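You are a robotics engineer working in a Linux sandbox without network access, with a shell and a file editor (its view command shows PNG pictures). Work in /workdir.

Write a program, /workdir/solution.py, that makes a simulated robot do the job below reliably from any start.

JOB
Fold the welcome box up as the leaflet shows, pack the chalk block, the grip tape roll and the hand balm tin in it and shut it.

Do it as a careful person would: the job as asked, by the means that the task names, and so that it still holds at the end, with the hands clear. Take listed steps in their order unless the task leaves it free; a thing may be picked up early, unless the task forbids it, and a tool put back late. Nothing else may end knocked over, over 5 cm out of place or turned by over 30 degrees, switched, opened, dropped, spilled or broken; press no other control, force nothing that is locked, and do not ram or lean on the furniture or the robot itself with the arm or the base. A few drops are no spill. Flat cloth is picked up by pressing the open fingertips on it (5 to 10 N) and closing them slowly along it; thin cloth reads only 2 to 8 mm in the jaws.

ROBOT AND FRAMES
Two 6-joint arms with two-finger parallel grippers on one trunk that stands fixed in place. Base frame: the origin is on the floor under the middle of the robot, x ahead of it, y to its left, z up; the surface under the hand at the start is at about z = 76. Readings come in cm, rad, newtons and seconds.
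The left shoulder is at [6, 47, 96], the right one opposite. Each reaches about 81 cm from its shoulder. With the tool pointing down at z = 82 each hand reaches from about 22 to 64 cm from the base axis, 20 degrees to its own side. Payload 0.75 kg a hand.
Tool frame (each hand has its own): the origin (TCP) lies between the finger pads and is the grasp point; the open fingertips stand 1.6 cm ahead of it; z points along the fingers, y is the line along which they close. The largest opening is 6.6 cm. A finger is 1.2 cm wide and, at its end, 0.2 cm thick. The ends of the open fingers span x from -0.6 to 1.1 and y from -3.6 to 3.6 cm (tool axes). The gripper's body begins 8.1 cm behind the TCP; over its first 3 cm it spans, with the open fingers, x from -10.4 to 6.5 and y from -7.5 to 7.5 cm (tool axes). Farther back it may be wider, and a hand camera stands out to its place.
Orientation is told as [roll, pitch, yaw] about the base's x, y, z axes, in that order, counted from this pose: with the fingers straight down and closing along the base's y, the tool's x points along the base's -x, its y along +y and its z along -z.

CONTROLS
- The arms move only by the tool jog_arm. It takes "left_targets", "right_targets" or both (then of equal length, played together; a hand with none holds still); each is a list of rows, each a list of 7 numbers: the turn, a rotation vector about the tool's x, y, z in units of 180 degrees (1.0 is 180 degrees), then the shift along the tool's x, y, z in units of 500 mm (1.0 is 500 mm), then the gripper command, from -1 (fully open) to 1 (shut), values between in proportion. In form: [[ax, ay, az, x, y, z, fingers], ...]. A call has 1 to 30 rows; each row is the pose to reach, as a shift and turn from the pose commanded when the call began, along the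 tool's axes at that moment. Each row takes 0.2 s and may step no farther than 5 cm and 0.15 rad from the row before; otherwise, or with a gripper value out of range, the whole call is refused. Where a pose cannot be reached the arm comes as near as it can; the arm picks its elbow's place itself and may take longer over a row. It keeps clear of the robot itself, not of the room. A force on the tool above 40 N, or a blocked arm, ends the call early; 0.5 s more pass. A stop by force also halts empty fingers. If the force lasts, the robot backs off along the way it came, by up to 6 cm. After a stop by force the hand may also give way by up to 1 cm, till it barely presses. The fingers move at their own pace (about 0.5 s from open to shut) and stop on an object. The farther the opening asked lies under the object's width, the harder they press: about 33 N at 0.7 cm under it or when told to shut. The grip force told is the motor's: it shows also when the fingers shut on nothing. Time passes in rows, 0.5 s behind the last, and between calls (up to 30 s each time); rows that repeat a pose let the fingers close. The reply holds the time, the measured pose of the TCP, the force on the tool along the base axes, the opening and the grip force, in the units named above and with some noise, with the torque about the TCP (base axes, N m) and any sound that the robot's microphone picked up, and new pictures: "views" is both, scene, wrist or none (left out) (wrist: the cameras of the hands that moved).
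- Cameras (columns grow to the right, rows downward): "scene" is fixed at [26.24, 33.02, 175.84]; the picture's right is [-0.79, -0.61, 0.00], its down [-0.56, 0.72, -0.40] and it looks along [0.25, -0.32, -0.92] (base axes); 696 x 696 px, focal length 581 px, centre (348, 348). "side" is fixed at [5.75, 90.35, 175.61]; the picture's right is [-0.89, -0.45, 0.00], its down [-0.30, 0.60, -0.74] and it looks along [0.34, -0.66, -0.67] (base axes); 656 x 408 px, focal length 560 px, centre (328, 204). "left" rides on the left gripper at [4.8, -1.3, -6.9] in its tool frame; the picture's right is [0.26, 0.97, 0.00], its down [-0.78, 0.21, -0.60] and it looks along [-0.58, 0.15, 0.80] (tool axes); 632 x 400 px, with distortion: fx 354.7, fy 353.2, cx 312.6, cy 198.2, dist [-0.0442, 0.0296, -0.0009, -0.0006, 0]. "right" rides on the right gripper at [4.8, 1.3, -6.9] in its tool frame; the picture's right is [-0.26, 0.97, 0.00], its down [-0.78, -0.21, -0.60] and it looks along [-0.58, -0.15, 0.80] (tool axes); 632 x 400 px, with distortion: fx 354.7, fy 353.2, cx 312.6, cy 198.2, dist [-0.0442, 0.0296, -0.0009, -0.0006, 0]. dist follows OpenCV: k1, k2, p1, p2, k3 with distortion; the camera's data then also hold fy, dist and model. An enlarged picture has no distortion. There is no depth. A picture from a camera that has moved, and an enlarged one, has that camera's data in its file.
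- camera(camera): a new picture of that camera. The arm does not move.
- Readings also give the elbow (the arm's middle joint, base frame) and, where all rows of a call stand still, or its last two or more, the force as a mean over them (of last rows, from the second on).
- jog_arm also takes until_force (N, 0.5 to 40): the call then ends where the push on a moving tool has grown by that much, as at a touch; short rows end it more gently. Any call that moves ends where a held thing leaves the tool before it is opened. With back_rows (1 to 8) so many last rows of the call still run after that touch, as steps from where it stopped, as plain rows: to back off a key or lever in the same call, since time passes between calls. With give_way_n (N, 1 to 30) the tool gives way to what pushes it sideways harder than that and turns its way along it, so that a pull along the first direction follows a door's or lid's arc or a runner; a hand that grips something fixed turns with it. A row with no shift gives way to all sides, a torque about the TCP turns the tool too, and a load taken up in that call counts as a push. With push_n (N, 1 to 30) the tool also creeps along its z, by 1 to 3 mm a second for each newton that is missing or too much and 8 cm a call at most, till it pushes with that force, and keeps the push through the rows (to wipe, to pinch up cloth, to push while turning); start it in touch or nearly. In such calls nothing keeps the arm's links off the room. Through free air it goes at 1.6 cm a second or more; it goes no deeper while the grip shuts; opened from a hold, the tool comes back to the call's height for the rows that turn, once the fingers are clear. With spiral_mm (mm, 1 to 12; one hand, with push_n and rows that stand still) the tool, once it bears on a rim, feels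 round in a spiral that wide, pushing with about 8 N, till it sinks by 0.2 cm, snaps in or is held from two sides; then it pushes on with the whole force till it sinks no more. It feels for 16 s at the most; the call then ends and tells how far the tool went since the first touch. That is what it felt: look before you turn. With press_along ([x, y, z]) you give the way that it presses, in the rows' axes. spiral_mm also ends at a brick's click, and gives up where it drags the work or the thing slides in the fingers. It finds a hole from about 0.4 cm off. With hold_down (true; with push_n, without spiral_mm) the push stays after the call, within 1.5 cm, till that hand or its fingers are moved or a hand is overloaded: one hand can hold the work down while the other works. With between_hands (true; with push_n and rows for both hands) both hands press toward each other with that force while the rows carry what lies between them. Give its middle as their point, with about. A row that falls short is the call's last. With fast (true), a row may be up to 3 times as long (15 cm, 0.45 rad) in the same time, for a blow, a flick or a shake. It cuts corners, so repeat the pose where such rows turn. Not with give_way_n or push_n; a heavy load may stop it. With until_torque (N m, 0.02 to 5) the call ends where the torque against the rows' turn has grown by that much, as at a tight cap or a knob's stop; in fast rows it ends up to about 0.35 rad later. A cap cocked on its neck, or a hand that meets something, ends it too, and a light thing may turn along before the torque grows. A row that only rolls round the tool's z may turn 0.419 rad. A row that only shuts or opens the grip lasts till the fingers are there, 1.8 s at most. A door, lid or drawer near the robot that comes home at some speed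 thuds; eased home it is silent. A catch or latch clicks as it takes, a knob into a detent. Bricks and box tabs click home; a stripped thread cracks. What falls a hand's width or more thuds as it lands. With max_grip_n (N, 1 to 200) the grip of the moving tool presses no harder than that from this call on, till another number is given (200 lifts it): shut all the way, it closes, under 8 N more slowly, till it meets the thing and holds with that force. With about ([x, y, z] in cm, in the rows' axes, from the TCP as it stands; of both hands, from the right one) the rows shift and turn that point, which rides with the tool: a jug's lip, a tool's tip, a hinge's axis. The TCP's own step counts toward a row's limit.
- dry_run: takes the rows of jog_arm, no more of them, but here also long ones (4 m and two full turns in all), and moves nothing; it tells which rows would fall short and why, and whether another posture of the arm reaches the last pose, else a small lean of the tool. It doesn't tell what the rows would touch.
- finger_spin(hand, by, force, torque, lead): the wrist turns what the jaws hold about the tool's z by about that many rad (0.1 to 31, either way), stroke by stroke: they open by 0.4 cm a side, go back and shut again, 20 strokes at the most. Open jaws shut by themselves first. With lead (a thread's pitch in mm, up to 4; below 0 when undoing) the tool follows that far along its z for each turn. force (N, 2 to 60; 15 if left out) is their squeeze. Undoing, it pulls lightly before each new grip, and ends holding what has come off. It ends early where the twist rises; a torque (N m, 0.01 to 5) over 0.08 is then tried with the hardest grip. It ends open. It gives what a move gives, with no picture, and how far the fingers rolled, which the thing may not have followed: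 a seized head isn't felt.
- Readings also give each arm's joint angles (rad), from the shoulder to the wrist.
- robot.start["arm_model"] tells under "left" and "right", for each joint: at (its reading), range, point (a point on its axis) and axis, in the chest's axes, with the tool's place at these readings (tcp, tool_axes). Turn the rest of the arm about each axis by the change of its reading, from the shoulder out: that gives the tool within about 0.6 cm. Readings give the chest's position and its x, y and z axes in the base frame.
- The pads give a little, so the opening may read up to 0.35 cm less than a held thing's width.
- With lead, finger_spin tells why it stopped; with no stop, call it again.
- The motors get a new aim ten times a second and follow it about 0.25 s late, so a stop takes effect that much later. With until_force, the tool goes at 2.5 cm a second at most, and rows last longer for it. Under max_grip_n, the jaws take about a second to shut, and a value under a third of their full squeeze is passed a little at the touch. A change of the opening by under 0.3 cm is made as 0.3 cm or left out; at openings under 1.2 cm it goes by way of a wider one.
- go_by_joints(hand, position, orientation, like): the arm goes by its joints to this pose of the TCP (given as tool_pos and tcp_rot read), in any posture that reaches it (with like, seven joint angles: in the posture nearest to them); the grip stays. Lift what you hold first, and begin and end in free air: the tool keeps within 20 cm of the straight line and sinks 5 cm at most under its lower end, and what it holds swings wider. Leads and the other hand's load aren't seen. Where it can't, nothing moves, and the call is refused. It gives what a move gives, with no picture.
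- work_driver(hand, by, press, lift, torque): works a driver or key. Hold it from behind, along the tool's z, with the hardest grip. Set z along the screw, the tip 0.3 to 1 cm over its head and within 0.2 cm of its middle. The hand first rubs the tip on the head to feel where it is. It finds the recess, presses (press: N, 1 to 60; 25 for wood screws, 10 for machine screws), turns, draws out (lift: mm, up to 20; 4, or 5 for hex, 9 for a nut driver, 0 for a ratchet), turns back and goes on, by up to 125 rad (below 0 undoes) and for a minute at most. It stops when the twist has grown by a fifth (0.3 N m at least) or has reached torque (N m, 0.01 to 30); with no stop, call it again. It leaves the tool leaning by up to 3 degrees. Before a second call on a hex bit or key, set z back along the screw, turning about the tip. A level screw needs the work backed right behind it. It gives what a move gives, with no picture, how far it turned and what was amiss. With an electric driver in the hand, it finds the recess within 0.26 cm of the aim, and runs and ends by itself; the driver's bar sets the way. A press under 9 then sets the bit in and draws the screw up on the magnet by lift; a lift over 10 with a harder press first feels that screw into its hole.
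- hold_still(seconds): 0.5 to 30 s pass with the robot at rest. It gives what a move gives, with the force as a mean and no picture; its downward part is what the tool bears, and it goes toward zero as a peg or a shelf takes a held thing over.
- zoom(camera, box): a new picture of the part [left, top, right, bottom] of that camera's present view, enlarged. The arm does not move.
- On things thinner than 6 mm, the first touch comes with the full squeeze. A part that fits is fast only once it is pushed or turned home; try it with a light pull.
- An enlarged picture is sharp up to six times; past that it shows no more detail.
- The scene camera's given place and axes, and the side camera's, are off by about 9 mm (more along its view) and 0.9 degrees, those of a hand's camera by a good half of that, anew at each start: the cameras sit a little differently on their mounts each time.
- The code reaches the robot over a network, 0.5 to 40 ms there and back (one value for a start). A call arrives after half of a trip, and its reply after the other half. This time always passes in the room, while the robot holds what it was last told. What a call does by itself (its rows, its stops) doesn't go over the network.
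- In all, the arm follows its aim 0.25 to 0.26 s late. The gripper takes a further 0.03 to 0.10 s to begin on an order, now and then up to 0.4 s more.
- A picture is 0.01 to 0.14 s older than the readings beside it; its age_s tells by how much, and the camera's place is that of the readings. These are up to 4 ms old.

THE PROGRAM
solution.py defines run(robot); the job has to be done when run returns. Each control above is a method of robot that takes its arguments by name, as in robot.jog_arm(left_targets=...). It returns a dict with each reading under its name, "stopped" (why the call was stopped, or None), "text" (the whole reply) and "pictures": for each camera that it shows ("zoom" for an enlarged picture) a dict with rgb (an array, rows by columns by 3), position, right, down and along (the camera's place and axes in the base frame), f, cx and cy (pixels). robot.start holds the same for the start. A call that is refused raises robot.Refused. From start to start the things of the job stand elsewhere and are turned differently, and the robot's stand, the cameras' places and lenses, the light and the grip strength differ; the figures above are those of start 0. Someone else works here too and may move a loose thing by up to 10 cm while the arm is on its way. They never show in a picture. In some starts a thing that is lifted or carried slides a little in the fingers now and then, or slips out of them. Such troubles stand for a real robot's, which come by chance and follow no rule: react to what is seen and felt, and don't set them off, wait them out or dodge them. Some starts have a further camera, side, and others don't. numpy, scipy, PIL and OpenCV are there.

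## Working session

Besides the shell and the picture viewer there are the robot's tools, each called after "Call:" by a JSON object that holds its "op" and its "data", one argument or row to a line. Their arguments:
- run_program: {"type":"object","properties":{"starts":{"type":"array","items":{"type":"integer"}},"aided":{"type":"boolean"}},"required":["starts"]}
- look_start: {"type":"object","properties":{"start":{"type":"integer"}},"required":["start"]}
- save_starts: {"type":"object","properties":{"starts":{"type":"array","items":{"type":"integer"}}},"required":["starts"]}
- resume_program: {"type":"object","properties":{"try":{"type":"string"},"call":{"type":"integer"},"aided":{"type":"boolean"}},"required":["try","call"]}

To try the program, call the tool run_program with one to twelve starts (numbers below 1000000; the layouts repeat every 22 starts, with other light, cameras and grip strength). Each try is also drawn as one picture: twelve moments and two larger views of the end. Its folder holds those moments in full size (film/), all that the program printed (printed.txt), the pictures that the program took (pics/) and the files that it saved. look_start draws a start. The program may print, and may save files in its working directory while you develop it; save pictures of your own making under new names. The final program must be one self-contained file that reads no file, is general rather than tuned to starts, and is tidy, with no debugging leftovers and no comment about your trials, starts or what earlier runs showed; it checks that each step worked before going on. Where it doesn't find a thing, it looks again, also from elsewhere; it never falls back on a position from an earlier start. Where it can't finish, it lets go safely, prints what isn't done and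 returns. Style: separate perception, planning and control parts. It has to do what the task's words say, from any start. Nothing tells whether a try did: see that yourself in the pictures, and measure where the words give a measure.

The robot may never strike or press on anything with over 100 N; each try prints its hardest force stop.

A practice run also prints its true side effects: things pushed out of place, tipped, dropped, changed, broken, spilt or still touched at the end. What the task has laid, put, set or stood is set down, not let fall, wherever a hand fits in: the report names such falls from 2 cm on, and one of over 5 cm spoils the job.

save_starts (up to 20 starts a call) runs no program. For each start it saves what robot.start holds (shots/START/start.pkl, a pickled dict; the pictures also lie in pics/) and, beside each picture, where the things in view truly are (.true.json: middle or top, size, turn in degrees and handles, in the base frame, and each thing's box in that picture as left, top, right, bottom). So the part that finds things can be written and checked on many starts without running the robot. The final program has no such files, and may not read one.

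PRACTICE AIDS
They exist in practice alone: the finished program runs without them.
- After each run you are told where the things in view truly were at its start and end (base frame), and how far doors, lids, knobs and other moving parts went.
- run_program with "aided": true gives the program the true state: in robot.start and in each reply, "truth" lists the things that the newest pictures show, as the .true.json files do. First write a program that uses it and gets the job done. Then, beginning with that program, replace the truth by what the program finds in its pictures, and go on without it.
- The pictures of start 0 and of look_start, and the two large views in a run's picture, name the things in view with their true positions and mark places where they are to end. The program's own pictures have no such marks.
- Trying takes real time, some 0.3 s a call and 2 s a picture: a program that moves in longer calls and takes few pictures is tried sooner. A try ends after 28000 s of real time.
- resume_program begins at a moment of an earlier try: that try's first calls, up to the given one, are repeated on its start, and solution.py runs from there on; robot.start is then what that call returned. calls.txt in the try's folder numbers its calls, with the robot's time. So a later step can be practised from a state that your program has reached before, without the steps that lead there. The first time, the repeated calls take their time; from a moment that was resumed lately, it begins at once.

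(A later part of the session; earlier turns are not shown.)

Call:
{"op": "run_program", "data": {
  "starts": [49,55,45,46,47,48,50,53,57,58,63,64],
  "aided": true
}}

```text
start 49: the program ran to its end; ended at 1639 s after 670 calls; force stops 0; side effects: none; picture: runs/075_start49/film.png
truly, at the start (base frame, cm): welcome box middle [41.8, 18.2, 76.1], turned -91.0 degrees; chalk block middle [47.4, -8.4, 78.3], turned -174.0 degrees; welcome box inside top [41.9, 18.2, 76.3], turned -91.0 degrees; grip tape roll middle [38.5, -8.7, 78.1], turned -178.0 degrees; hand balm tin middle [29.5, -9.0, 78.1], turned -178.0 degrees; welcome box left side middle [42.0, 29.0, 76.1], turned to 0.0 degrees (shut 90.0, open 0.0); welcome box left front ear middle [32.5, 29.2, 76.1], turned to -0.0 degrees (shut 90.0, open 0.0); welcome box left back ear middle [51.3, 28.8, 76.1], turned to 0.0 degrees (shut 90.0, open 0.0); welcome box front wall middle [32.5, 18.4, 76.1], turned to -0.0 degrees (shut 90.0, open 0.0); welcome box back wall middle [51.1, 18.0, 76.1], turned to -0.0 degrees (shut 90.0, open 0.0); welcome box wall top middle [30.0, 18.4, 76.1], turned to -0.0 degrees (shut 90.0, open 0.0); welcome box inner wall middle [27.5, 18.5, 76.1], turned to 0.0 degrees (shut 90.0, open 0.0); welcome box right side middle [41.6, 7.4, 76.1], turned to 0.0 degrees (shut 90.0, open 0.0); goods board middle [38.5, -8.7, 76.4], turned -178.0 degrees; welcome box left lid wing middle [60.4, 27.6, 76.1], turned to 0.0 degrees (shut 90.0, open 0.0); welcome box lid middle [59.9, 17.8, 76.1], turned to -0.0 degrees (shut 90.0, open 0.0)
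truly, at the end (base frame, cm): welcome box middle [41.2, 20.7, 76.1], turned -9.0 degrees; chalk block middle [41.5, 23.7, 77.7], turned -99.0 degrees; welcome box inside top [41.2, 20.8, 76.3], turned -9.0 degrees; grip tape roll middle [45.4, 18.7, 77.5], turned -127.0 degrees; hand balm tin middle [36.3, 20.1, 77.5], turned -121.0 degrees; teal t-shirt middle [34.8, -53.6, 79.0], its own corners (two of the hem, then the upper outer ends) [[27.1, -51.5, 76.2], [33.7, -56.4, 76.5], [33.6, -62.1, 76.1], [29.3, -44.6, 76.1]], the middle of its top edge [44.7, -56.0, 76.9], 18% lying open; table box right latch middle [59.3, -57.4, 87.9], turned to 148.0 degrees (shut 0.0, open 150.0); kitchen scale middle [58.0, -71.0, 76.9], turned -90.0 degrees
truly, parts that move: welcome box left side turns from 90 (shut) to 0 (open) degrees: 0 at the start, 0 to 138.1 on the way, 89.5 at the end; welcome box left front ear turns from 90 (shut) to 0 (open) degrees: -0 at the start, -8.1 to 138.6 on the way, 89.5 at the end; welcome box left back ear turns from 90 (shut) to 0 (open) degrees: 0 at the start, -8 to 139.4 on the way, 89.4 at the end; welcome box front wall turns from 90 (shut) to 0 (open) degrees: -0 at the start, -0.2 to 90.5 on the way, 89.3 at the end; welcome box back wall turns from 90 (shut) to 0 (open) degrees: -0 at the start, -1.1 to 90.6 on the way, 87.2 at the end; welcome box wall top turns from 90 (shut) to 0 (open) degrees: -0 at the start, -0 to 157.9 on the way, 88.4 at the end; welcome box inner wall turns from 90 (shut) to 0 (open) degrees: 0 at the start, -0.3 to 107.8 on the way, 90.7 at the end; welcome box right side turns from 90 (shut) to 0 (open) degrees: 0 at the start, 0 to 137.8 on the way, 89.5 at the end

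start 55: the program ran to its end; ended at 1739 s after 728 calls; force stops 1, the hardest at 40 N; side effects: none; picture: runs/075_start55/film.png
truly, at the start (base frame, cm): welcome box middle [44.6, 14.9, 76.1], turned 33.0 degrees; chalk block middle [34.0, -15.2, 78.3], turned -2.0 degrees; welcome box inside top [44.5, 15.0, 76.3], turned 33.0 degrees; grip tape roll middle [42.9, -16.1, 78.1], turned -6.0 degrees; hand balm tin middle [51.9, -17.1, 78.1], turned -6.0 degrees; welcome box left side middle [35.5, 8.9, 76.1], turned to -0.0 degrees (shut 90.0, open 0.0); goods board middle [42.9, -16.1, 76.4], turned -6.0 degrees; table box left latch middle [58.7, -32.7, 87.9], turned to 148.0 degrees (shut 0.0, open 150.0); welcome box left back ear middle [30.5, 16.7, 76.1], turned to 0.0 degrees (shut 90.0, open 0.0); welcome box left front ear middle [40.8, 1.0, 76.1], turned to -0.0 degrees (shut 90.0, open 0.0); welcome box left lid wing middle [26.3, 24.9, 76.1], turned to 0.0 degrees (shut 90.0, open 0.0); welcome box back wall middle [39.5, 22.7, 76.1], turned to -0.0 degrees (shut 90.0, open 0.0); welcome box front wall middle [49.7, 7.1, 76.1], turned to -0.0 degrees (shut 90.0, open 0.0); welcome box wall top middle [51.1, 5.0, 76.1], turned to 0.0 degrees (shut 90.0, open 0.0); welcome box lid middle [34.7, 30.0, 76.1], turned to -0.0 degrees (shut 90.0, open 0.0); welcome box inner wall middle [52.4, 2.9, 76.1], turned to 0.0 degrees (shut 90.0, open 0.0)
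truly, at the end (base frame, cm): welcome box middle [41.8, 19.7, 76.1], turned -12.0 degrees; chalk block middle [42.3, 22.6, 77.7], turned 77.0 degrees; welcome box inside top [41.8, 19.9, 76.3], turned -12.0 degrees; grip tape roll middle [46.5, 17.2, 77.5], turned 24.0 degrees; hand balm tin middle [37.1, 19.4, 77.5], turned 38.0 degrees; teal t-shirt middle [34.8, -63.6, 79.0], its own corners (two of the hem, then the upper outer ends) [[27.1, -61.5, 76.2], [33.7, -66.4, 76.5], [33.6, -72.1, 76.1], [29.3, -54.6, 76.1]], the middle of its top edge [44.7, -66.0, 76.9], 18% lying open; table box right latch middle [59.3, -67.4, 87.9], turned to 148.0 degrees (shut 0.0, open 150.0); kitchen scale tare button middle [49.4, -86.5, 77.9], slid to -0.0 (shut 0.0, open 0.2); kitchen scale middle [58.0, -81.0, 76.9], turned -90.0 degrees
truly, parts that move: welcome box left side turns from 90 (shut) to 0 (open) degrees: -0 at the start, -0 to 138.4 on the way, 89.6 at the end; table box left latch turns from 0 (shut) to 150 (open) degrees: 148 at the start, 148 to 148 on the way, 148 at the end; welcome box left back ear turns from 90 (shut) to 0 (open) degrees: 0 at the start, -8.3 to 141.1 on the way, 89.3 at the end; welcome box left front ear turns from 90 (shut) to 0 (open) degrees: -0 at the start, -8.3 to 142.3 on the way, 89.5 at the end; welcome box left lid wing turns from 90 (shut) to 0 (open) degrees: 0 at the start, 0 to 149.2 on the way, 88.1 at the end; welcome box back wall turns from 90 (shut) to 0 (open) degrees: -0 at the start, -0.9 to 90.6 on the way, 87.2 at the end; welcome box front wall turns from 90 (shut) to 0 (open) degrees: -0 at the start, -0.2 to 90.6 on the way, 89.4 at the end; welcome box wall top turns from 90 (shut) to 0 (open) degrees: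 0 at the start, 0 to 159 on the way, 91.9 at the end

start 45: the program ran to its end; ended at 1721 s after 727 calls; force stops 1, the hardest at 40 N; side effects: none; picture: runs/075_start45/film.png
truly, at the start (base frame, cm): welcome box middle [50.7, 19.2, 76.1], turned -27.0 degrees; chalk block middle [34.6, -14.1, 78.3], turned -6.0 degrees; welcome box inside top [50.8, 19.3, 76.3], turned -27.0 degrees; grip tape roll middle [43.5, -15.7, 78.1], turned -10.0 degrees; hand balm tin middle [52.3, -17.3, 78.1], turned -10.0 degrees; welcome box left front ear middle [36.7, 15.7, 76.1], turned to -0.0 degrees (shut 90.0, open 0.0); welcome box left side middle [41.1, 24.1, 76.1], turned to 0.0 degrees (shut 90.0, open 0.0); welcome box front wall middle [46.4, 10.9, 76.1], turned to -0.0 degrees (shut 90.0, open 0.0); welcome box wall top middle [45.2, 8.7, 76.1], turned to 0.0 degrees (shut 90.0, open 0.0); welcome box inner wall middle [44.1, 6.5, 76.1], turned to 0.0 degrees (shut 90.0, open 0.0); goods board middle [43.5, -15.7, 76.4], turned -10.0 degrees; welcome box left back ear middle [45.3, 32.4, 76.1], turned to 0.0 degrees (shut 90.0, open 0.0); welcome box back wall middle [55.0, 27.5, 76.1], turned to -0.0 degrees (shut 90.0, open 0.0); welcome box right front ear middle [55.9, 5.7, 76.1], turned to -0.0 degrees (shut 90.0, open 0.0); welcome box right side middle [60.3, 14.2, 76.1], turned to -0.0 degrees (shut 90.0, open 0.0); welcome box left lid wing middle [50.4, 40.0, 76.1], turned to 0.0 degrees (shut 90.0, open 0.0)
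truly, at the end (base frame, cm): welcome box middle [41.2, 19.9, 76.1], turned -12.0 degrees; chalk block middle [41.7, 22.9, 77.7], turned 79.0 degrees; welcome box inside top [41.3, 20.1, 76.3], turned -12.0 degrees; grip tape roll middle [45.2, 18.0, 77.5], turned 28.0 degrees; hand balm tin middle [36.1, 19.7, 77.5], turned 35.0 degrees; teal t-shirt middle [39.8, -58.6, 79.0], its own corners (two of the hem, then the upper outer ends) [[32.1, -56.5, 76.2], [38.7, -61.4, 76.5], [38.6, -67.1, 76.1], [34.3, -49.6, 76.1]], the middle of its top edge [49.7, -61.0, 76.9], 18% lying open; kitchen scale tare button middle [54.4, -81.5, 77.9], slid to -0.0 (shut 0.0, open 0.2); table box right latch middle [64.3, -62.4, 87.9], turned to 148.0 degrees (shut 0.0, open 150.0)
truly, parts that move: welcome box left front ear turns from 90 (shut) to 0 (open) degrees: -0 at the start, -17.5 to 131.6 on the way, 89.5 at the end; welcome box left side turns from 90 (shut) to 0 (open) degrees: 0 at the start, 0 to 142.2 on the way, 89.6 at the end; welcome box front wall turns from 90 (shut) to 0 (open) degrees: -0 at the start, -0.2 to 91.6 on the way, 89.4 at the end; welcome box wall top turns from 90 (shut) to 0 (open) degrees: 0 at the start, -0.4 to 158.2 on the way, 86.8 at the end; welcome box inner wall turns from 90 (shut) to 0 (open) degrees: 0 at the start, -1.2 to 107.4 on the way, 92.9 at the end; welcome box left back ear turns from 90 (shut) to 0 (open) degrees: 0 at the start, -17.5 to 141 on the way, 90.2 at the end; welcome box back wall turns from 90 (shut) to 0 (open) degrees: -0 at the start, -1.1 to 90.6 on the way, 87.8 at the end; welcome box right front ear turns from 90 (shut) to 0 (open) degrees: -0 at the start, -4.3 to 136.9 on the way, 89.5 at the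 end

start 46: the program ran to its end; ended at 1385 s after 583 calls; force stops 0; side effects: none; picture: runs/075_start46/film.png
truly, at the start (base frame, cm): welcome box middle [50.2, 23.1, 76.1], turned 0.0 degrees; chalk block middle [35.0, -9.4, 78.3], turned 15.0 degrees; welcome box inside top [50.2, 23.3, 76.3], turned 0.0 degrees; grip tape roll middle [43.8, -7.6, 78.1], turned 11.0 degrees; hand balm tin middle [52.6, -5.8, 78.1], turned 11.0 degrees; goods board middle [43.8, -7.6, 76.4], turned 11.0 degrees; table box left latch middle [58.7, -22.7, 87.9], turned to 148.0 degrees (shut 0.0, open 150.0); welcome box left front ear middle [39.4, 13.5, 76.1], turned to -0.0 degrees (shut 90.0, open 0.0); welcome box left side middle [39.3, 23.0, 76.1], turned to 0.0 degrees (shut 90.0, open 0.0); welcome box inner wall middle [50.3, 8.9, 76.1], turned to 0.0 degrees (shut 90.0, open 0.0); welcome box left back ear middle [39.3, 32.3, 76.1], turned to 0.0 degrees (shut 90.0, open 0.0); welcome box front wall middle [50.2, 13.8, 76.1], turned to -0.0 degrees (shut 90.0, open 0.0); welcome box wall top middle [50.2, 11.3, 76.1], turned to 0.0 degrees (shut 90.0, open 0.0); welcome box back wall middle [50.1, 32.4, 76.1], turned to -0.0 degrees (shut 90.0, open 0.0); welcome box left lid wing middle [40.2, 41.4, 76.1], turned to 0.0 degrees (shut 90.0, open 0.0); welcome box right front ear middle [61.0, 13.7, 76.1], turned to -0.0 degrees (shut 90.0, open 0.0)
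truly, at the end (base frame, cm): welcome box middle [40.0, 20.7, 76.1], turned -10.0 degrees; chalk block middle [40.3, 23.7, 77.7], turned 81.0 degrees; welcome box inside top [40.0, 20.9, 76.3], turned -10.0 degrees; grip tape roll middle [44.2, 18.7, 77.5], turned 57.0 degrees; hand balm tin middle [35.0, 20.4, 77.5], turned 52.0 degrees; teal t-shirt middle [34.8, -53.6, 79.0], its own corners (two of the hem, then the upper outer ends) [[27.1, -51.5, 76.2], [33.7, -56.4, 76.5], [33.6, -62.1, 76.1], [29.3, -44.6, 76.1]], the middle of its top edge [44.7, -56.0, 76.9], 18% lying open; table box right latch middle [59.3, -57.4, 87.9], turned to 148.0 degrees (shut 0.0, open 150.0); kitchen scale middle [58.0, -71.0, 76.9], turned -90.0 degrees
truly, parts that move: table box left latch turns from 0 (shut) to 150 (open) degrees: 148 at the start, 148 to 148 on the way, 148 at the end; welcome box left front ear turns from 90 (shut) to 0 (open) degrees: -0 at the start, -7.4 to 135.5 on the way, 89.5 at the end; welcome box left side turns from 90 (shut) to 0 (open) degrees: 0 at the start, 0 to 137.6 on the way, 89.5 at the end; welcome box inner wall turns from 90 (shut) to 0 (open) degrees: 0 at the start, -1.2 to 107.2 on the way, 92.5 at the end; welcome box left back ear turns from 90 (shut) to 0 (open) degrees: 0 at the start, -7.4 to 147.3 on the way, 90.4 at the end; welcome box front wall turns from 90 (shut) to 0 (open) degrees: -0 at the start, -0.3 to 90.6 on the way, 89.3 at the end; welcome box wall top turns from 90 (shut) to 0 (open) degrees: 0 at the start, 0 to 158.1 on the way, 86.6 at the end; welcome box back wall turns from 90 (shut) to 0 (open) degrees: -0 at the start, -1 to 90.6 on the way, 87.9 at the end

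start 47: the program ran to its end; ended at 1565 s after 637 calls; force stops 1, the hardest at 40 N; side effects: none; picture: runs/075_start47/film.png
truly, at the start (base frame, cm): welcome box middle [44.9, 35.8, 76.1], turned -129.0 degrees; chalk block middle [36.8, -4.3, 78.3], turned 25.0 degrees; welcome box inside top [45.0, 35.7, 76.3], turned -129.0 degrees; grip tape roll middle [45.2, -1.0, 78.1], turned 21.0 degrees; hand balm tin middle [53.6, 2.2, 78.1], turned 21.0 degrees; welcome box right front ear middle [30.7, 33.5, 76.1], turned to -0.0 degrees (shut 90.0, open 0.0); welcome box right side middle [38.0, 27.4, 76.1], turned to 0.0 degrees (shut 90.0, open 0.0); welcome box front wall middle [37.7, 41.7, 76.1], turned to -0.0 degrees (shut 90.0, open 0.0); welcome box wall top middle [35.7, 43.3, 76.1], turned to -0.0 degrees (shut 90.0, open 0.0); welcome box inner wall middle [33.8, 44.8, 76.1], turned to -0.0 degrees (shut 90.0, open 0.0); goods board middle [45.2, -1.0, 76.4], turned 21.0 degrees; table box left latch middle [58.7, -12.7, 87.9], turned to 148.0 degrees (shut 0.0, open 150.0); welcome box right back ear middle [45.2, 21.6, 76.1], turned to 0.0 degrees (shut 90.0, open 0.0); welcome box back wall middle [52.1, 29.9, 76.1], turned to -0.0 degrees (shut 90.0, open 0.0); welcome box left front ear middle [44.4, 50.2, 76.1], turned to -0.0 degrees (shut 90.0, open 0.0); welcome box left side middle [51.7, 44.2, 76.1], turned to 0.0 degrees (shut 90.0, open 0.0)
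truly, at the end (base frame, cm): welcome box middle [41.5, 19.6, 76.1], turned -12.0 degrees; chalk block middle [41.9, 22.6, 77.7], turned 78.0 degrees; welcome box inside top [41.6, 19.8, 76.3], turned -12.0 degrees; grip tape roll middle [45.5, 17.4, 77.5], turned 60.0 degrees; hand balm tin middle [36.3, 19.4, 77.5], turned 52.0 degrees; kitchen scale tare button middle [49.4, -66.5, 77.9], slid to -0.0 (shut 0.0, open 0.2); teal t-shirt middle [34.8, -43.6, 79.0], its own corners (two of the hem, then the upper outer ends) [[27.1, -41.5, 76.2], [33.7, -46.4, 76.5], [33.6, -52.1, 76.1], [29.3, -34.6, 76.1]], the middle of its top edge [44.7, -46.0, 76.9], 18% lying open; kitchen scale middle [58.0, -61.0, 76.9], turned -90.0 degrees
truly, parts that move: welcome box right front ear turns from 90 (shut) to 0 (open) degrees: -0 at the start, -7.8 to 128.2 on the way, 89.5 at the end; welcome box right side turns from 90 (shut) to 0 (open) degrees: 0 at the start, 0 to 138.1 on the way, 89.6 at the end; welcome box front wall turns from 90 (shut) to 0 (open) degrees: -0 at the start, -0.2 to 89.9 on the way, 89.3 at the end; welcome box wall top turns from 90 (shut) to 0 (open) degrees: -0 at the start, -0 to 158.2 on the way, 86.8 at the end; welcome box inner wall turns from 90 (shut) to 0 (open) degrees: -0 at the start, -1 to 108.6 on the way, 92.2 at the end; table box left latch turns from 0 (shut) to 150 (open) degrees: 148 at the start, 148 to 148 on the way, 148 at the end; welcome box right back ear turns from 90 (shut) to 0 (open) degrees: 0 at the start, -7.7 to 144.7 on the way, 89.3 at the end; welcome box back wall turns from 90 (shut) to 0 (open) degrees: -0 at the start, -0.7 to 90.6 on the way, 87.1 at the end

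start 48: the program ran to its end; ended at 1531 s after 646 calls; force stops 0; side effects: none; picture: runs/075_start48/film.png
truly, at the start (base frame, cm): welcome box middle [50.2, 19.1, 76.1], turned -17.0 degrees; chalk block middle [57.5, -17.7, 78.3], turned 159.0 degrees; welcome box inside top [50.2, 19.3, 76.3], turned -17.0 degrees; grip tape roll middle [49.4, -13.8, 78.1], turned 155.0 degrees; hand balm tin middle [41.3, -10.0, 78.1], turned 155.0 degrees; welcome box left side middle [39.8, 22.3, 76.1], turned to 0.0 degrees (shut 90.0, open 0.0); welcome box left front ear middle [37.1, 13.1, 76.1], turned to -0.0 degrees (shut 90.0, open 0.0); welcome box left back ear middle [42.5, 31.1, 76.1], turned to 0.0 degrees (shut 90.0, open 0.0); goods board middle [49.4, -13.8, 76.4], turned 155.0 degrees; welcome box front wall middle [47.5, 10.2, 76.1], turned to -0.0 degrees (shut 90.0, open 0.0); welcome box wall top middle [46.8, 7.8, 76.1], turned to 0.0 degrees (shut 90.0, open 0.0); welcome box inner wall middle [46.1, 5.5, 76.1], turned to 0.0 degrees (shut 90.0, open 0.0); welcome box back wall middle [52.9, 28.1, 76.1], turned to -0.0 degrees (shut 90.0, open 0.0); welcome box left lid wing middle [46.1, 39.6, 76.1], turned to 0.0 degrees (shut 90.0, open 0.0); table box left latch middle [63.7, -27.7, 87.9], turned to 148.0 degrees (shut 0.0, open 150.0); welcome box right side middle [60.5, 16.0, 76.1], turned to 0.0 degrees (shut 90.0, open 0.0)
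truly, at the end (base frame, cm): welcome box middle [41.0, 20.4, 76.1], turned -9.0 degrees; chalk block middle [41.1, 23.4, 77.7], turned -99.0 degrees; welcome box inside top [41.0, 20.5, 76.3], turned -9.0 degrees; grip tape roll middle [45.2, 18.6, 77.5], turned -162.0 degrees; hand balm tin middle [36.0, 20.1, 77.5], turned -171.0 degrees; teal t-shirt middle [39.8, -58.6, 79.0], its own corners (two of the hem, then the upper outer ends) [[32.1, -56.5, 76.2], [38.7, -61.4, 76.5], [38.6, -67.1, 76.1], [34.3, -49.6, 76.1]], the middle of its top edge [49.7, -61.0, 76.9], 18% lying open
truly, parts that move: welcome box left side turns from 90 (shut) to 0 (open) degrees: 0 at the start, 0 to 137.1 on the way, 89.6 at the end; welcome box left front ear turns from 90 (shut) to 0 (open) degrees: -0 at the start, -5.6 to 139 on the way, 89.5 at the end; welcome box left back ear turns from 90 (shut) to 0 (open) degrees: 0 at the start, -5.6 to 143.9 on the way, 89.3 at the end; welcome box front wall turns from 90 (shut) to 0 (open) degrees: -0 at the start, -0.2 to 90.2 on the way, 89.3 at the end; welcome box wall top turns from 90 (shut) to 0 (open) degrees: 0 at the start, 0 to 158.1 on the way, 86.6 at the end; welcome box inner wall turns from 90 (shut) to 0 (open) degrees: 0 at the start, -1.3 to 104.7 on the way, 92.4 at the end; welcome box back wall turns from 90 (shut) to 0 (open) degrees: -0 at the start, -0.7 to 90.6 on the way, 87.2 at the end; welcome box left lid wing turns from 90 (shut) to 0 (open) degrees: 0 at the start, 0 to 152.3 on the way, 89.9 at the end

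start 50: the program ran to its end; ended at 1622 s after 682 calls; force stops 0; side effects: hand balm tin was let fall 3 cm into its place; picture: runs/075_start50/film.png
truly, at the start (base frame, cm): welcome box middle [41.5, 14.4, 76.1], turned -57.0 degrees; chalk block middle [28.1, -11.1, 78.3], turned -10.0 degrees; welcome box inside top [41.6, 14.5, 76.3], turned -57.0 degrees; grip tape roll middle [36.8, -13.3, 78.1], turned -14.0 degrees; hand balm tin middle [45.5, -15.5, 78.1], turned -14.0 degrees; welcome box front wall middle [33.6, 9.3, 76.1], turned to -0.0 degrees (shut 90.0, open 0.0); welcome box wall top middle [31.5, 8.0, 76.1], turned to 0.0 degrees (shut 90.0, open 0.0); welcome box inner wall middle [29.5, 6.6, 76.1], turned to 0.0 degrees (shut 90.0, open 0.0); welcome box left front ear middle [27.6, 18.3, 76.1], turned to -0.0 degrees (shut 90.0, open 0.0); welcome box left side middle [35.6, 23.5, 76.1], turned to -0.0 degrees (shut 90.0, open 0.0); welcome box right front ear middle [39.3, 0.1, 76.1], turned to 0.0 degrees (shut 90.0, open 0.0); welcome box right side middle [47.3, 5.3, 76.1], turned to 0.0 degrees (shut 90.0, open 0.0); welcome box back wall middle [49.3, 19.4, 76.1], turned to -0.0 degrees (shut 90.0, open 0.0); welcome box left back ear middle [43.4, 28.4, 76.1], turned to 0.0 degrees (shut 90.0, open 0.0); welcome box right back ear middle [55.1, 10.3, 76.1], turned to 0.0 degrees (shut 90.0, open 0.0); goods board middle [36.8, -13.3, 76.4], turned -14.0 degrees
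truly, at the end (base frame, cm): welcome box middle [41.0, 19.9, 76.1], turned -10.0 degrees; chalk block middle [41.3, 23.0, 77.7], turned -10.0 degrees; welcome box inside top [41.1, 20.0, 76.3], turned -10.0 degrees; grip tape roll middle [45.0, 18.0, 77.5], turned 18.0 degrees; hand balm tin middle [35.3, 1.6, 78.3], turned -55.0 degrees; teal t-shirt middle [34.8, -58.6, 79.0], its own corners (two of the hem, then the upper outer ends) [[27.1, -56.5, 76.2], [33.7, -61.4, 76.5], [33.6, -67.1, 76.1], [29.3, -49.6, 76.1]], the middle of its top edge [44.7, -61.0, 76.9], 18% lying open; kitchen scale tare button middle [49.4, -81.5, 77.9], slid to -0.0 (shut 0.0, open 0.2); table box right latch middle [59.3, -62.4, 87.9], turned to 148.0 degrees (shut 0.0, open 150.0); kitchen scale middle [58.0, -76.0, 76.9], turned -90.0 degrees; welcome box lid flap middle [43.6, 33.8, 93.2], turned to 47.5 degrees (shut 90.0, open 0.0)
truly, parts that move: welcome box front wall turns from 90 (shut) to 0 (open) degrees: -0 at the start, -0.3 to 93.6 on the way, 89.3 at the end; welcome box wall top turns from 90 (shut) to 0 (open) degrees: 0 at the start, 0 to 159.6 on the way, 86.4 at the end; welcome box inner wall turns from 90 (shut) to 0 (open) degrees: 0 at the start, -1.3 to 108.7 on the way, 92.7 at the end; welcome box left front ear turns from 90 (shut) to 0 (open) degrees: -0 at the start, -10.5 to 136.5 on the way, 89.5 at the end; welcome box left side turns from 90 (shut) to 0 (open) degrees: -0 at the start, -0 to 139.4 on the way, 89.3 at the end; welcome box right front ear turns from 90 (shut) to 0 (open) degrees: 0 at the start, -16.2 to 130 on the way, 89.5 at the end; welcome box right side turns from 90 (shut) to 0 (open) degrees: 0 at the start, 0 to 141.8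 on the way, 89 at the end; welcome box back wall turns from 90 (shut) to 0 (open) degrees: -0 at the start, -1.2 to 46.8 on the way, 46.8 at the end

start 53: the program ran to its end; ended at 1737 s after 713 calls; force stops 2, the hardest at 40 N; side effects: none; picture: runs/075_start53/film.png
truly, at the start (base frame, cm): welcome box middle [56.7, 30.2, 76.1], turned -22.0 degrees; chalk block middle [40.5, 9.0, 78.3], turned -87.0 degrees; welcome box inside top [56.7, 30.4, 76.3], turned -22.0 degrees; grip tape roll middle [40.4, 0.0, 78.1], turned -91.0 degrees; hand balm tin middle [40.3, -9.0, 78.1], turned -91.0 degrees; goods board middle [40.4, 0.0, 76.4], turned -91.0 degrees; welcome box left side middle [46.6, 34.3, 76.1], turned to 0.0 degrees (shut 90.0, open 0.0); welcome box left front ear middle [43.1, 25.4, 76.1], turned to -0.0 degrees (shut 90.0, open 0.0); welcome box left back ear middle [50.1, 42.8, 76.1], turned to 0.0 degrees (shut 90.0, open 0.0); welcome box front wall middle [53.2, 21.6, 76.1], turned to -0.0 degrees (shut 90.0, open 0.0); welcome box wall top middle [52.3, 19.3, 76.1], turned to 0.0 degrees (shut 90.0, open 0.0); welcome box inner wall middle [51.3, 17.0, 76.1], turned to 0.0 degrees (shut 90.0, open 0.0); welcome box back wall middle [60.2, 38.9, 76.1], turned to -0.0 degrees (shut 90.0, open 0.0); welcome box left lid wing middle [54.5, 51.0, 76.1], turned to 0.0 degrees (shut 90.0, open 0.0); welcome box lid middle [63.5, 47.0, 76.1], turned to -0.0 degrees (shut 90.0, open 0.0); welcome box right side middle [66.7, 26.2, 76.1], turned to -0.0 degrees (shut 90.0, open 0.0)
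truly, at the end (base frame, cm): welcome box middle [41.0, 18.9, 76.1], turned -12.0 degrees; chalk block middle [39.0, 3.4, 78.3], turned -88.0 degrees; welcome box inside top [41.1, 19.0, 76.3], turned -12.0 degrees; grip tape roll middle [39.8, -2.9, 78.1], turned -91.0 degrees; hand balm tin middle [39.6, -11.6, 78.1], turned -92.0 degrees; teal t-shirt middle [44.8, -43.5, 79.0], its own corners (two of the hem, then the upper outer ends) [[37.1, -41.5, 76.2], [43.7, -46.4, 76.5], [43.6, -52.1, 76.1], [39.3, -34.6, 76.1]], the middle of its top edge [54.7, -46.0, 76.9], 18% lying open; welcome box lid flap middle [44.2, 33.2, 92.5], turned to 46.6 degrees (shut 90.0, open 0.0)
truly, parts that move: welcome box left side turns from 90 (shut) to 0 (open) degrees: 0 at the start, 0 to 140.6 on the way, 89.7 at the end; welcome box left front ear turns from 90 (shut) to 0 (open) degrees: -0 at the start, -13 to 132.4 on the way, 89.5 at the end; welcome box left back ear turns from 90 (shut) to 0 (open) degrees: 0 at the start, -13 to 140.6 on the way, 84.5 at the end; welcome box front wall turns from 90 (shut) to 0 (open) degrees: -0 at the start, -0.2 to 90.7 on the way, 89.3 at the end; welcome box wall top turns from 90 (shut) to 0 (open) degrees: 0 at the start, -0.1 to 158.6 on the way, 94.3 at the end; welcome box inner wall turns from 90 (shut) to 0 (open) degrees: 0 at the start, -1.5 to 107.7 on the way, 84.8 at the end; welcome box back wall turns from 90 (shut) to 0 (open) degrees: -0 at the start, -1.3 to 33.8 on the way, 33.8 at the end; welcome box left lid wing turns from 90 (shut) to 0 (open) degrees: 0 at the start, 0 to 148.2 on the way, 87.7 at the end

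start 57: the program ran to its end; ended at 1926 s after 782 calls; force stops 2, the hardest at 41 N; side effects: none; picture: runs/075_start57/film.png
truly, at the start (base frame, cm): welcome box middle [49.8, 17.1, 76.1], turned -2.0 degrees; chalk block middle [27.3, -16.8, 78.3], turned 82.0 degrees; welcome box inside top [49.8, 17.3, 76.3], turned -2.0 degrees; grip tape roll middle [29.2, -8.0, 78.1], turned 78.0 degrees; hand balm tin middle [31.1, 0.8, 78.1], turned 78.0 degrees; goods board middle [29.2, -8.0, 76.4], turned 78.0 degrees; welcome box left front ear middle [38.7, 7.9, 76.1], turned to -0.0 degrees (shut 90.0, open 0.0); table box left latch middle [58.7, -22.7, 87.9], turned to 148.0 degrees (shut 0.0, open 150.0); welcome box inner wall middle [49.3, 2.9, 76.1], turned to 0.0 degrees (shut 90.0, open 0.0); welcome box left side middle [39.0, 17.5, 76.1], turned to 0.0 degrees (shut 90.0, open 0.0); welcome box wall top middle [49.4, 5.3, 76.1], turned to 0.0 degrees (shut 90.0, open 0.0); welcome box front wall middle [49.5, 7.8, 76.1], turned to -0.0 degrees (shut 90.0, open 0.0); welcome box left back ear middle [39.3, 26.7, 76.1], turned to 0.0 degrees (shut 90.0, open 0.0); welcome box back wall middle [50.1, 26.4, 76.1], turned to -0.0 degrees (shut 90.0, open 0.0); welcome box left lid wing middle [40.5, 35.8, 76.1], turned to 0.0 degrees (shut 90.0, open 0.0); welcome box right front ear middle [60.3, 7.3, 76.1], turned to -0.0 degrees (shut 90.0, open 0.0)
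truly, at the end (base frame, cm): welcome box middle [40.1, 20.2, 76.1], turned -12.0 degrees; chalk block middle [27.3, -16.8, 78.3], turned 82.0 degrees; welcome box inside top [40.1, 20.4, 76.3], turned -12.0 degrees; grip tape roll middle [29.2, -8.0, 78.1], turned 78.0 degrees; hand balm tin middle [31.1, 0.8, 78.1], turned 78.0 degrees; teal t-shirt middle [34.8, -53.6, 79.0], its own corners (two of the hem, then the upper outer ends) [[27.1, -51.5, 76.2], [33.7, -56.4, 76.5], [33.6, -62.1, 76.1], [29.3, -44.6, 76.1]], the middle of its top edge [44.7, -56.0, 76.9], 18% lying open; table box right latch middle [59.3, -57.4, 87.9], turned to 148.0 degrees (shut 0.0, open 150.0); kitchen scale middle [58.0, -71.0, 76.9], turned -90.0 degrees; welcome box lid flap middle [43.1, 34.5, 93.0], turned to 47.6 degrees (shut 90.0, open 0.0)
truly, parts that move: welcome box left front ear turns from 90 (shut) to 0 (open) degrees: -0 at the start, -10 to 138.6 on the way, 89.5 at the end; table box left latch turns from 0 (shut) to 150 (open) degrees: 148 at the start, 148 to 148 on the way, 148 at the end; welcome box inner wall turns from 90 (shut) to 0 (open) degrees: 0 at the start, -1.3 to 105.3 on the way, 93 at the end; welcome box left side turns from 90 (shut) to 0 (open) degrees: 0 at the start, 0 to 139.2 on the way, 88.9 at the end; welcome box wall top turns from 90 (shut) to 0 (open) degrees: 0 at the start, -0.2 to 158.1 on the way, 86 at the end; welcome box front wall turns from 90 (shut) to 0 (open) degrees: -0 at the start, -0.2 to 89.8 on the way, 89.3 at the end; welcome box left back ear turns from 90 (shut) to 0 (open) degrees: 0 at the start, -10 to 140.5 on the way, 85.3 at the end; welcome box back wall turns from 90 (shut) to 0 (open) degrees: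 -0 at the start, -0.8 to 46 on the way, 46 at the end

start 58: the program ran to its end; ended at 1443 s after 617 calls; force stops 1, the hardest at 40 N; side effects: none; picture: runs/075_start58/film.png
truly, at the start (base frame, cm): welcome box middle [43.1, 10.0, 76.1], turned 15.0 degrees; chalk block middle [31.9, -15.8, 78.3], turned 9.0 degrees; welcome box inside top [43.0, 10.1, 76.3], turned 15.0 degrees; grip tape roll middle [40.8, -15.1, 78.1], turned 5.0 degrees; hand balm tin middle [49.8, -14.3, 78.1], turned 5.0 degrees; goods board middle [40.8, -15.1, 76.4], turned 5.0 degrees; welcome box left back ear middle [30.3, 16.2, 76.1], turned to 0.0 degrees (shut 90.0, open 0.0); welcome box left side middle [32.6, 7.2, 76.1], turned to -0.0 degrees (shut 90.0, open 0.0); welcome box left front ear middle [35.1, -2.0, 76.1], turned to -0.0 degrees (shut 90.0, open 0.0); welcome box left lid wing middle [28.9, 25.3, 76.1], turned to 0.0 degrees (shut 90.0, open 0.0); welcome box back wall middle [40.7, 19.0, 76.1], turned to -0.0 degrees (shut 90.0, open 0.0); welcome box inner wall middle [46.7, -3.8, 76.1], turned to 0.0 degrees (shut 90.0, open 0.0); table box left latch middle [58.7, -32.7, 87.9], turned to 148.0 degrees (shut 0.0, open 150.0); welcome box lid middle [38.4, 27.5, 76.1], turned to -0.0 degrees (shut 90.0, open 0.0); welcome box wall top middle [46.1, -1.4, 76.1], turned to 0.0 degrees (shut 90.0, open 0.0); welcome box front wall middle [45.5, 1.0, 76.1], turned to -0.0 degrees (shut 90.0, open 0.0)
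truly, at the end (base frame, cm): welcome box middle [41.5, 19.8, 76.1], turned -11.0 degrees; chalk block middle [42.0, 22.9, 77.7], turned 79.0 degrees; welcome box inside top [41.5, 20.0, 76.3], turned -11.0 degrees; grip tape roll middle [45.6, 18.0, 77.5], turned 41.0 degrees; hand balm tin middle [36.3, 19.6, 77.5], turned 48.0 degrees; teal t-shirt middle [34.8, -63.6, 79.0], its own corners (two of the hem, then the upper outer ends) [[27.1, -61.5, 76.2], [33.7, -66.4, 76.5], [33.6, -72.1, 76.1], [29.3, -54.6, 76.1]], the middle of its top edge [44.7, -66.0, 76.9], 18% lying open; table box right latch middle [59.3, -67.4, 87.9], turned to 148.0 degrees (shut 0.0, open 150.0); kitchen scale middle [58.0, -81.0, 76.9], turned -90.0 degrees
truly, parts that move: welcome box left back ear turns from 90 (shut) to 0 (open) degrees: 0 at the start, -7.6 to 141.4 on the way, 89.5 at the end; welcome box left side turns from 90 (shut) to 0 (open) degrees: -0 at the start, -0 to 138 on the way, 89.4 at the end; welcome box left front ear turns from 90 (shut) to 0 (open) degrees: -0 at the start, -7.6 to 139.6 on the way, 89.5 at the end; welcome box left lid wing turns from 90 (shut) to 0 (open) degrees: 0 at the start, 0 to 153.2 on the way, 90.5 at the end; welcome box back wall turns from 90 (shut) to 0 (open) degrees: -0 at the start, -0.6 to 90.6 on the way, 87.2 at the end; welcome box inner wall turns from 90 (shut) to 0 (open) degrees: 0 at the start, -1.1 to 108.7 on the way, 93.9 at the end; table box left latch turns from 0 (shut) to 150 (open) degrees: 148 at the start, 148 to 148 on the way, 148 at the end; welcome box lid turns from 90 (shut) to 0 (open) degrees: -0 at the start, -0.2 to 94.3 on the way, 94.3 at the end

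start 63: the program ran to its end; ended at 1400 s after 593 calls; force stops 1, the hardest at 40 N; side effects: none; picture: runs/075_start63/film.png
truly, at the start (base frame, cm): welcome box middle [41.3, 20.6, 76.1], turned 33.0 degrees; chalk block middle [31.5, -7.4, 78.3], turned 12.0 degrees; welcome box inside top [41.2, 20.7, 76.3], turned 33.0 degrees; grip tape roll middle [40.4, -6.1, 78.1], turned 8.0 degrees; hand balm tin middle [49.3, -4.7, 78.1], turned 8.0 degrees; welcome box back wall middle [36.2, 28.4, 76.1], turned to -0.0 degrees (shut 90.0, open 0.0); welcome box right side middle [50.4, 26.4, 76.1], turned to 0.0 degrees (shut 90.0, open 0.0); welcome box right back ear middle [45.3, 34.2, 76.1], turned to 0.0 degrees (shut 90.0, open 0.0); welcome box front wall middle [46.4, 12.7, 76.1], turned to -0.0 degrees (shut 90.0, open 0.0); welcome box left side middle [32.2, 14.7, 76.1], turned to 0.0 degrees (shut 90.0, open 0.0); welcome box right front ear middle [55.5, 18.4, 76.1], turned to -0.0 degrees (shut 90.0, open 0.0); welcome box wall top middle [47.7, 10.6, 76.1], turned to 0.0 degrees (shut 90.0, open 0.0); welcome box left back ear middle [27.2, 22.5, 76.1], turned to 0.0 degrees (shut 90.0, open 0.0); welcome box lid middle [31.5, 35.8, 76.1], turned to -0.0 degrees (shut 90.0, open 0.0); welcome box inner wall middle [49.0, 8.6, 76.1], turned to 0.0 degrees (shut 90.0, open 0.0); welcome box right lid wing middle [39.6, 41.4, 76.1], turned to 0.0 degrees (shut 90.0, open 0.0)
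truly, at the end (base frame, cm): welcome box middle [41.5, 19.7, 76.1], turned -11.0 degrees; chalk block middle [41.9, 22.7, 77.7], turned 79.0 degrees; welcome box inside top [41.5, 19.9, 76.3], turned -11.0 degrees; grip tape roll middle [45.6, 17.4, 77.5], turned 54.0 degrees; hand balm tin middle [36.8, 19.2, 77.5], turned 47.0 degrees; kitchen scale tare button middle [49.4, -71.5, 77.9], slid to -0.0 (shut 0.0, open 0.2); teal t-shirt middle [34.8, -48.5, 79.0], its own corners (two of the hem, then the upper outer ends) [[27.1, -46.5, 76.2], [33.7, -51.4, 76.5], [33.6, -57.1, 76.1], [29.3, -39.6, 76.1]], the middle of its top edge [44.7, -51.0, 76.9], 18% lying open; table box right latch middle [59.3, -52.3, 87.9], turned to 148.0 degrees (shut 0.0, open 150.0); kitchen scale middle [58.0, -66.0, 76.9], turned -90.0 degrees
truly, parts that move: welcome box back wall turns from 90 (shut) to 0 (open) degrees: -0 at the start, -1.1 to 90.6 on the way, 87.2 at the end; welcome box right side turns from 90 (shut) to 0 (open) degrees: 0 at the start, 0 to 138.3 on the way, 89.6 at the end; welcome box right back ear turns from 90 (shut) to 0 (open) degrees: 0 at the start, -8.1 to 145.5 on the way, 89.3 at the end; welcome box front wall turns from 90 (shut) to 0 (open) degrees: -0 at the start, -0.2 to 90.3 on the way, 89.3 at the end; welcome box left side turns from 90 (shut) to 0 (open) degrees: 0 at the start, 0 to 140.5 on the way, 89.6 at the end; welcome box right front ear turns from 90 (shut) to 0 (open) degrees: -0 at the start, -8.1 to 136 on the way, 89.5 at the end; welcome box wall top turns from 90 (shut) to 0 (open) degrees: 0 at the start, 0 to 159.1 on the way, 91.8 at the end; welcome box left back ear turns from 90 (shut) to 0 (open) degrees: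 0 at the start, -9.5 to 139.2 on the way, 89.3 at the end

start 64: the program ran to its end; ended at 1767 s after 727 calls; force stops 1, the hardest at 40 N; side effects: none; picture: runs/075_start64/film.png
truly, at the start (base frame, cm): welcome box middle [51.0, 20.0, 76.1], turned 30.0 degrees; chalk block middle [59.3, -14.1, 78.3], turned -162.0 degrees; welcome box inside top [51.0, 20.1, 76.3], turned 30.0 degrees; grip tape roll middle [50.5, -16.3, 78.1], turned -166.0 degrees; hand balm tin middle [41.8, -18.4, 78.1], turned -166.0 degrees; welcome box left back ear middle [37.1, 22.7, 76.1], turned to 0.0 degrees (shut 90.0, open 0.0); welcome box left side middle [41.6, 14.6, 76.1], turned to -0.0 degrees (shut 90.0, open 0.0); welcome box left lid wing middle [33.4, 31.1, 76.1], turned to 0.0 degrees (shut 90.0, open 0.0); welcome box left front ear middle [46.4, 6.3, 76.1], turned to -0.0 degrees (shut 90.0, open 0.0); welcome box back wall middle [46.4, 28.1, 76.1], turned to -0.0 degrees (shut 90.0, open 0.0); goods board middle [50.5, -16.3, 76.4], turned -166.0 degrees; welcome box lid middle [42.1, 35.7, 76.1], turned to -0.0 degrees (shut 90.0, open 0.0); welcome box front wall middle [55.7, 11.9, 76.1], turned to -0.0 degrees (shut 90.0, open 0.0); welcome box wall top middle [56.9, 9.7, 76.1], turned to 0.0 degrees (shut 90.0, open 0.0); welcome box inner wall middle [58.1, 7.6, 76.1], turned to 0.0 degrees (shut 90.0, open 0.0); table box left latch middle [63.7, -27.7, 87.9], turned to 148.0 degrees (shut 0.0, open 150.0)
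truly, at the end (base frame, cm): welcome box middle [41.5, 19.7, 76.1], turned -11.0 degrees; chalk block middle [41.5, 22.7, 77.7], turned -100.0 degrees; welcome box inside top [41.5, 19.9, 76.3], turned -11.0 degrees; grip tape roll middle [45.4, 17.6, 77.5], turned -123.0 degrees; hand balm tin middle [36.3, 19.2, 77.5], turned -126.0 degrees; teal t-shirt middle [39.8, -58.6, 79.0], its own corners (two of the hem, then the upper outer ends) [[32.1, -56.5, 76.2], [38.7, -61.4, 76.5], [38.6, -67.1, 76.1], [34.3, -49.6, 76.1]], the middle of its top edge [49.7, -61.0, 76.9], 18% lying open; table box right latch middle [64.3, -62.4, 87.9], turned to 148.0 degrees (shut 0.0, open 150.0)
truly, parts that move: welcome box left back ear turns from 90 (shut) to 0 (open) degrees: 0 at the start, -10 to 143 on the way, 89.3 at the end; welcome box left side turns from 90 (shut) to 0 (open) degrees: -0 at the start, -0 to 139.1 on the way, 89.6 at the end; welcome box left lid wing turns from 90 (shut) to 0 (open) degrees: 0 at the start, 0 to 153.5 on the way, 90.2 at the end; welcome box left front ear turns from 90 (shut) to 0 (open) degrees: -0 at the start, -10 to 134.7 on the way, 89.5 at the end; welcome box back wall turns from 90 (shut) to 0 (open) degrees: -0 at the start, -0.6 to 90.6 on the way, 87.2 at the end; welcome box lid turns from 90 (shut) to 0 (open) degrees: -0 at the start, -0.2 to 94.8 on the way, 94.8 at the end; welcome box front wall turns from 90 (shut) to 0 (open) degrees: -0 at the start, -0.2 to 90 on the way, 89.3 at the end; welcome box wall top turns from 90 (shut) to 0 (open) degrees: 0 at the start, 0 to 157.6 on the way, 86.1 at the end
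```

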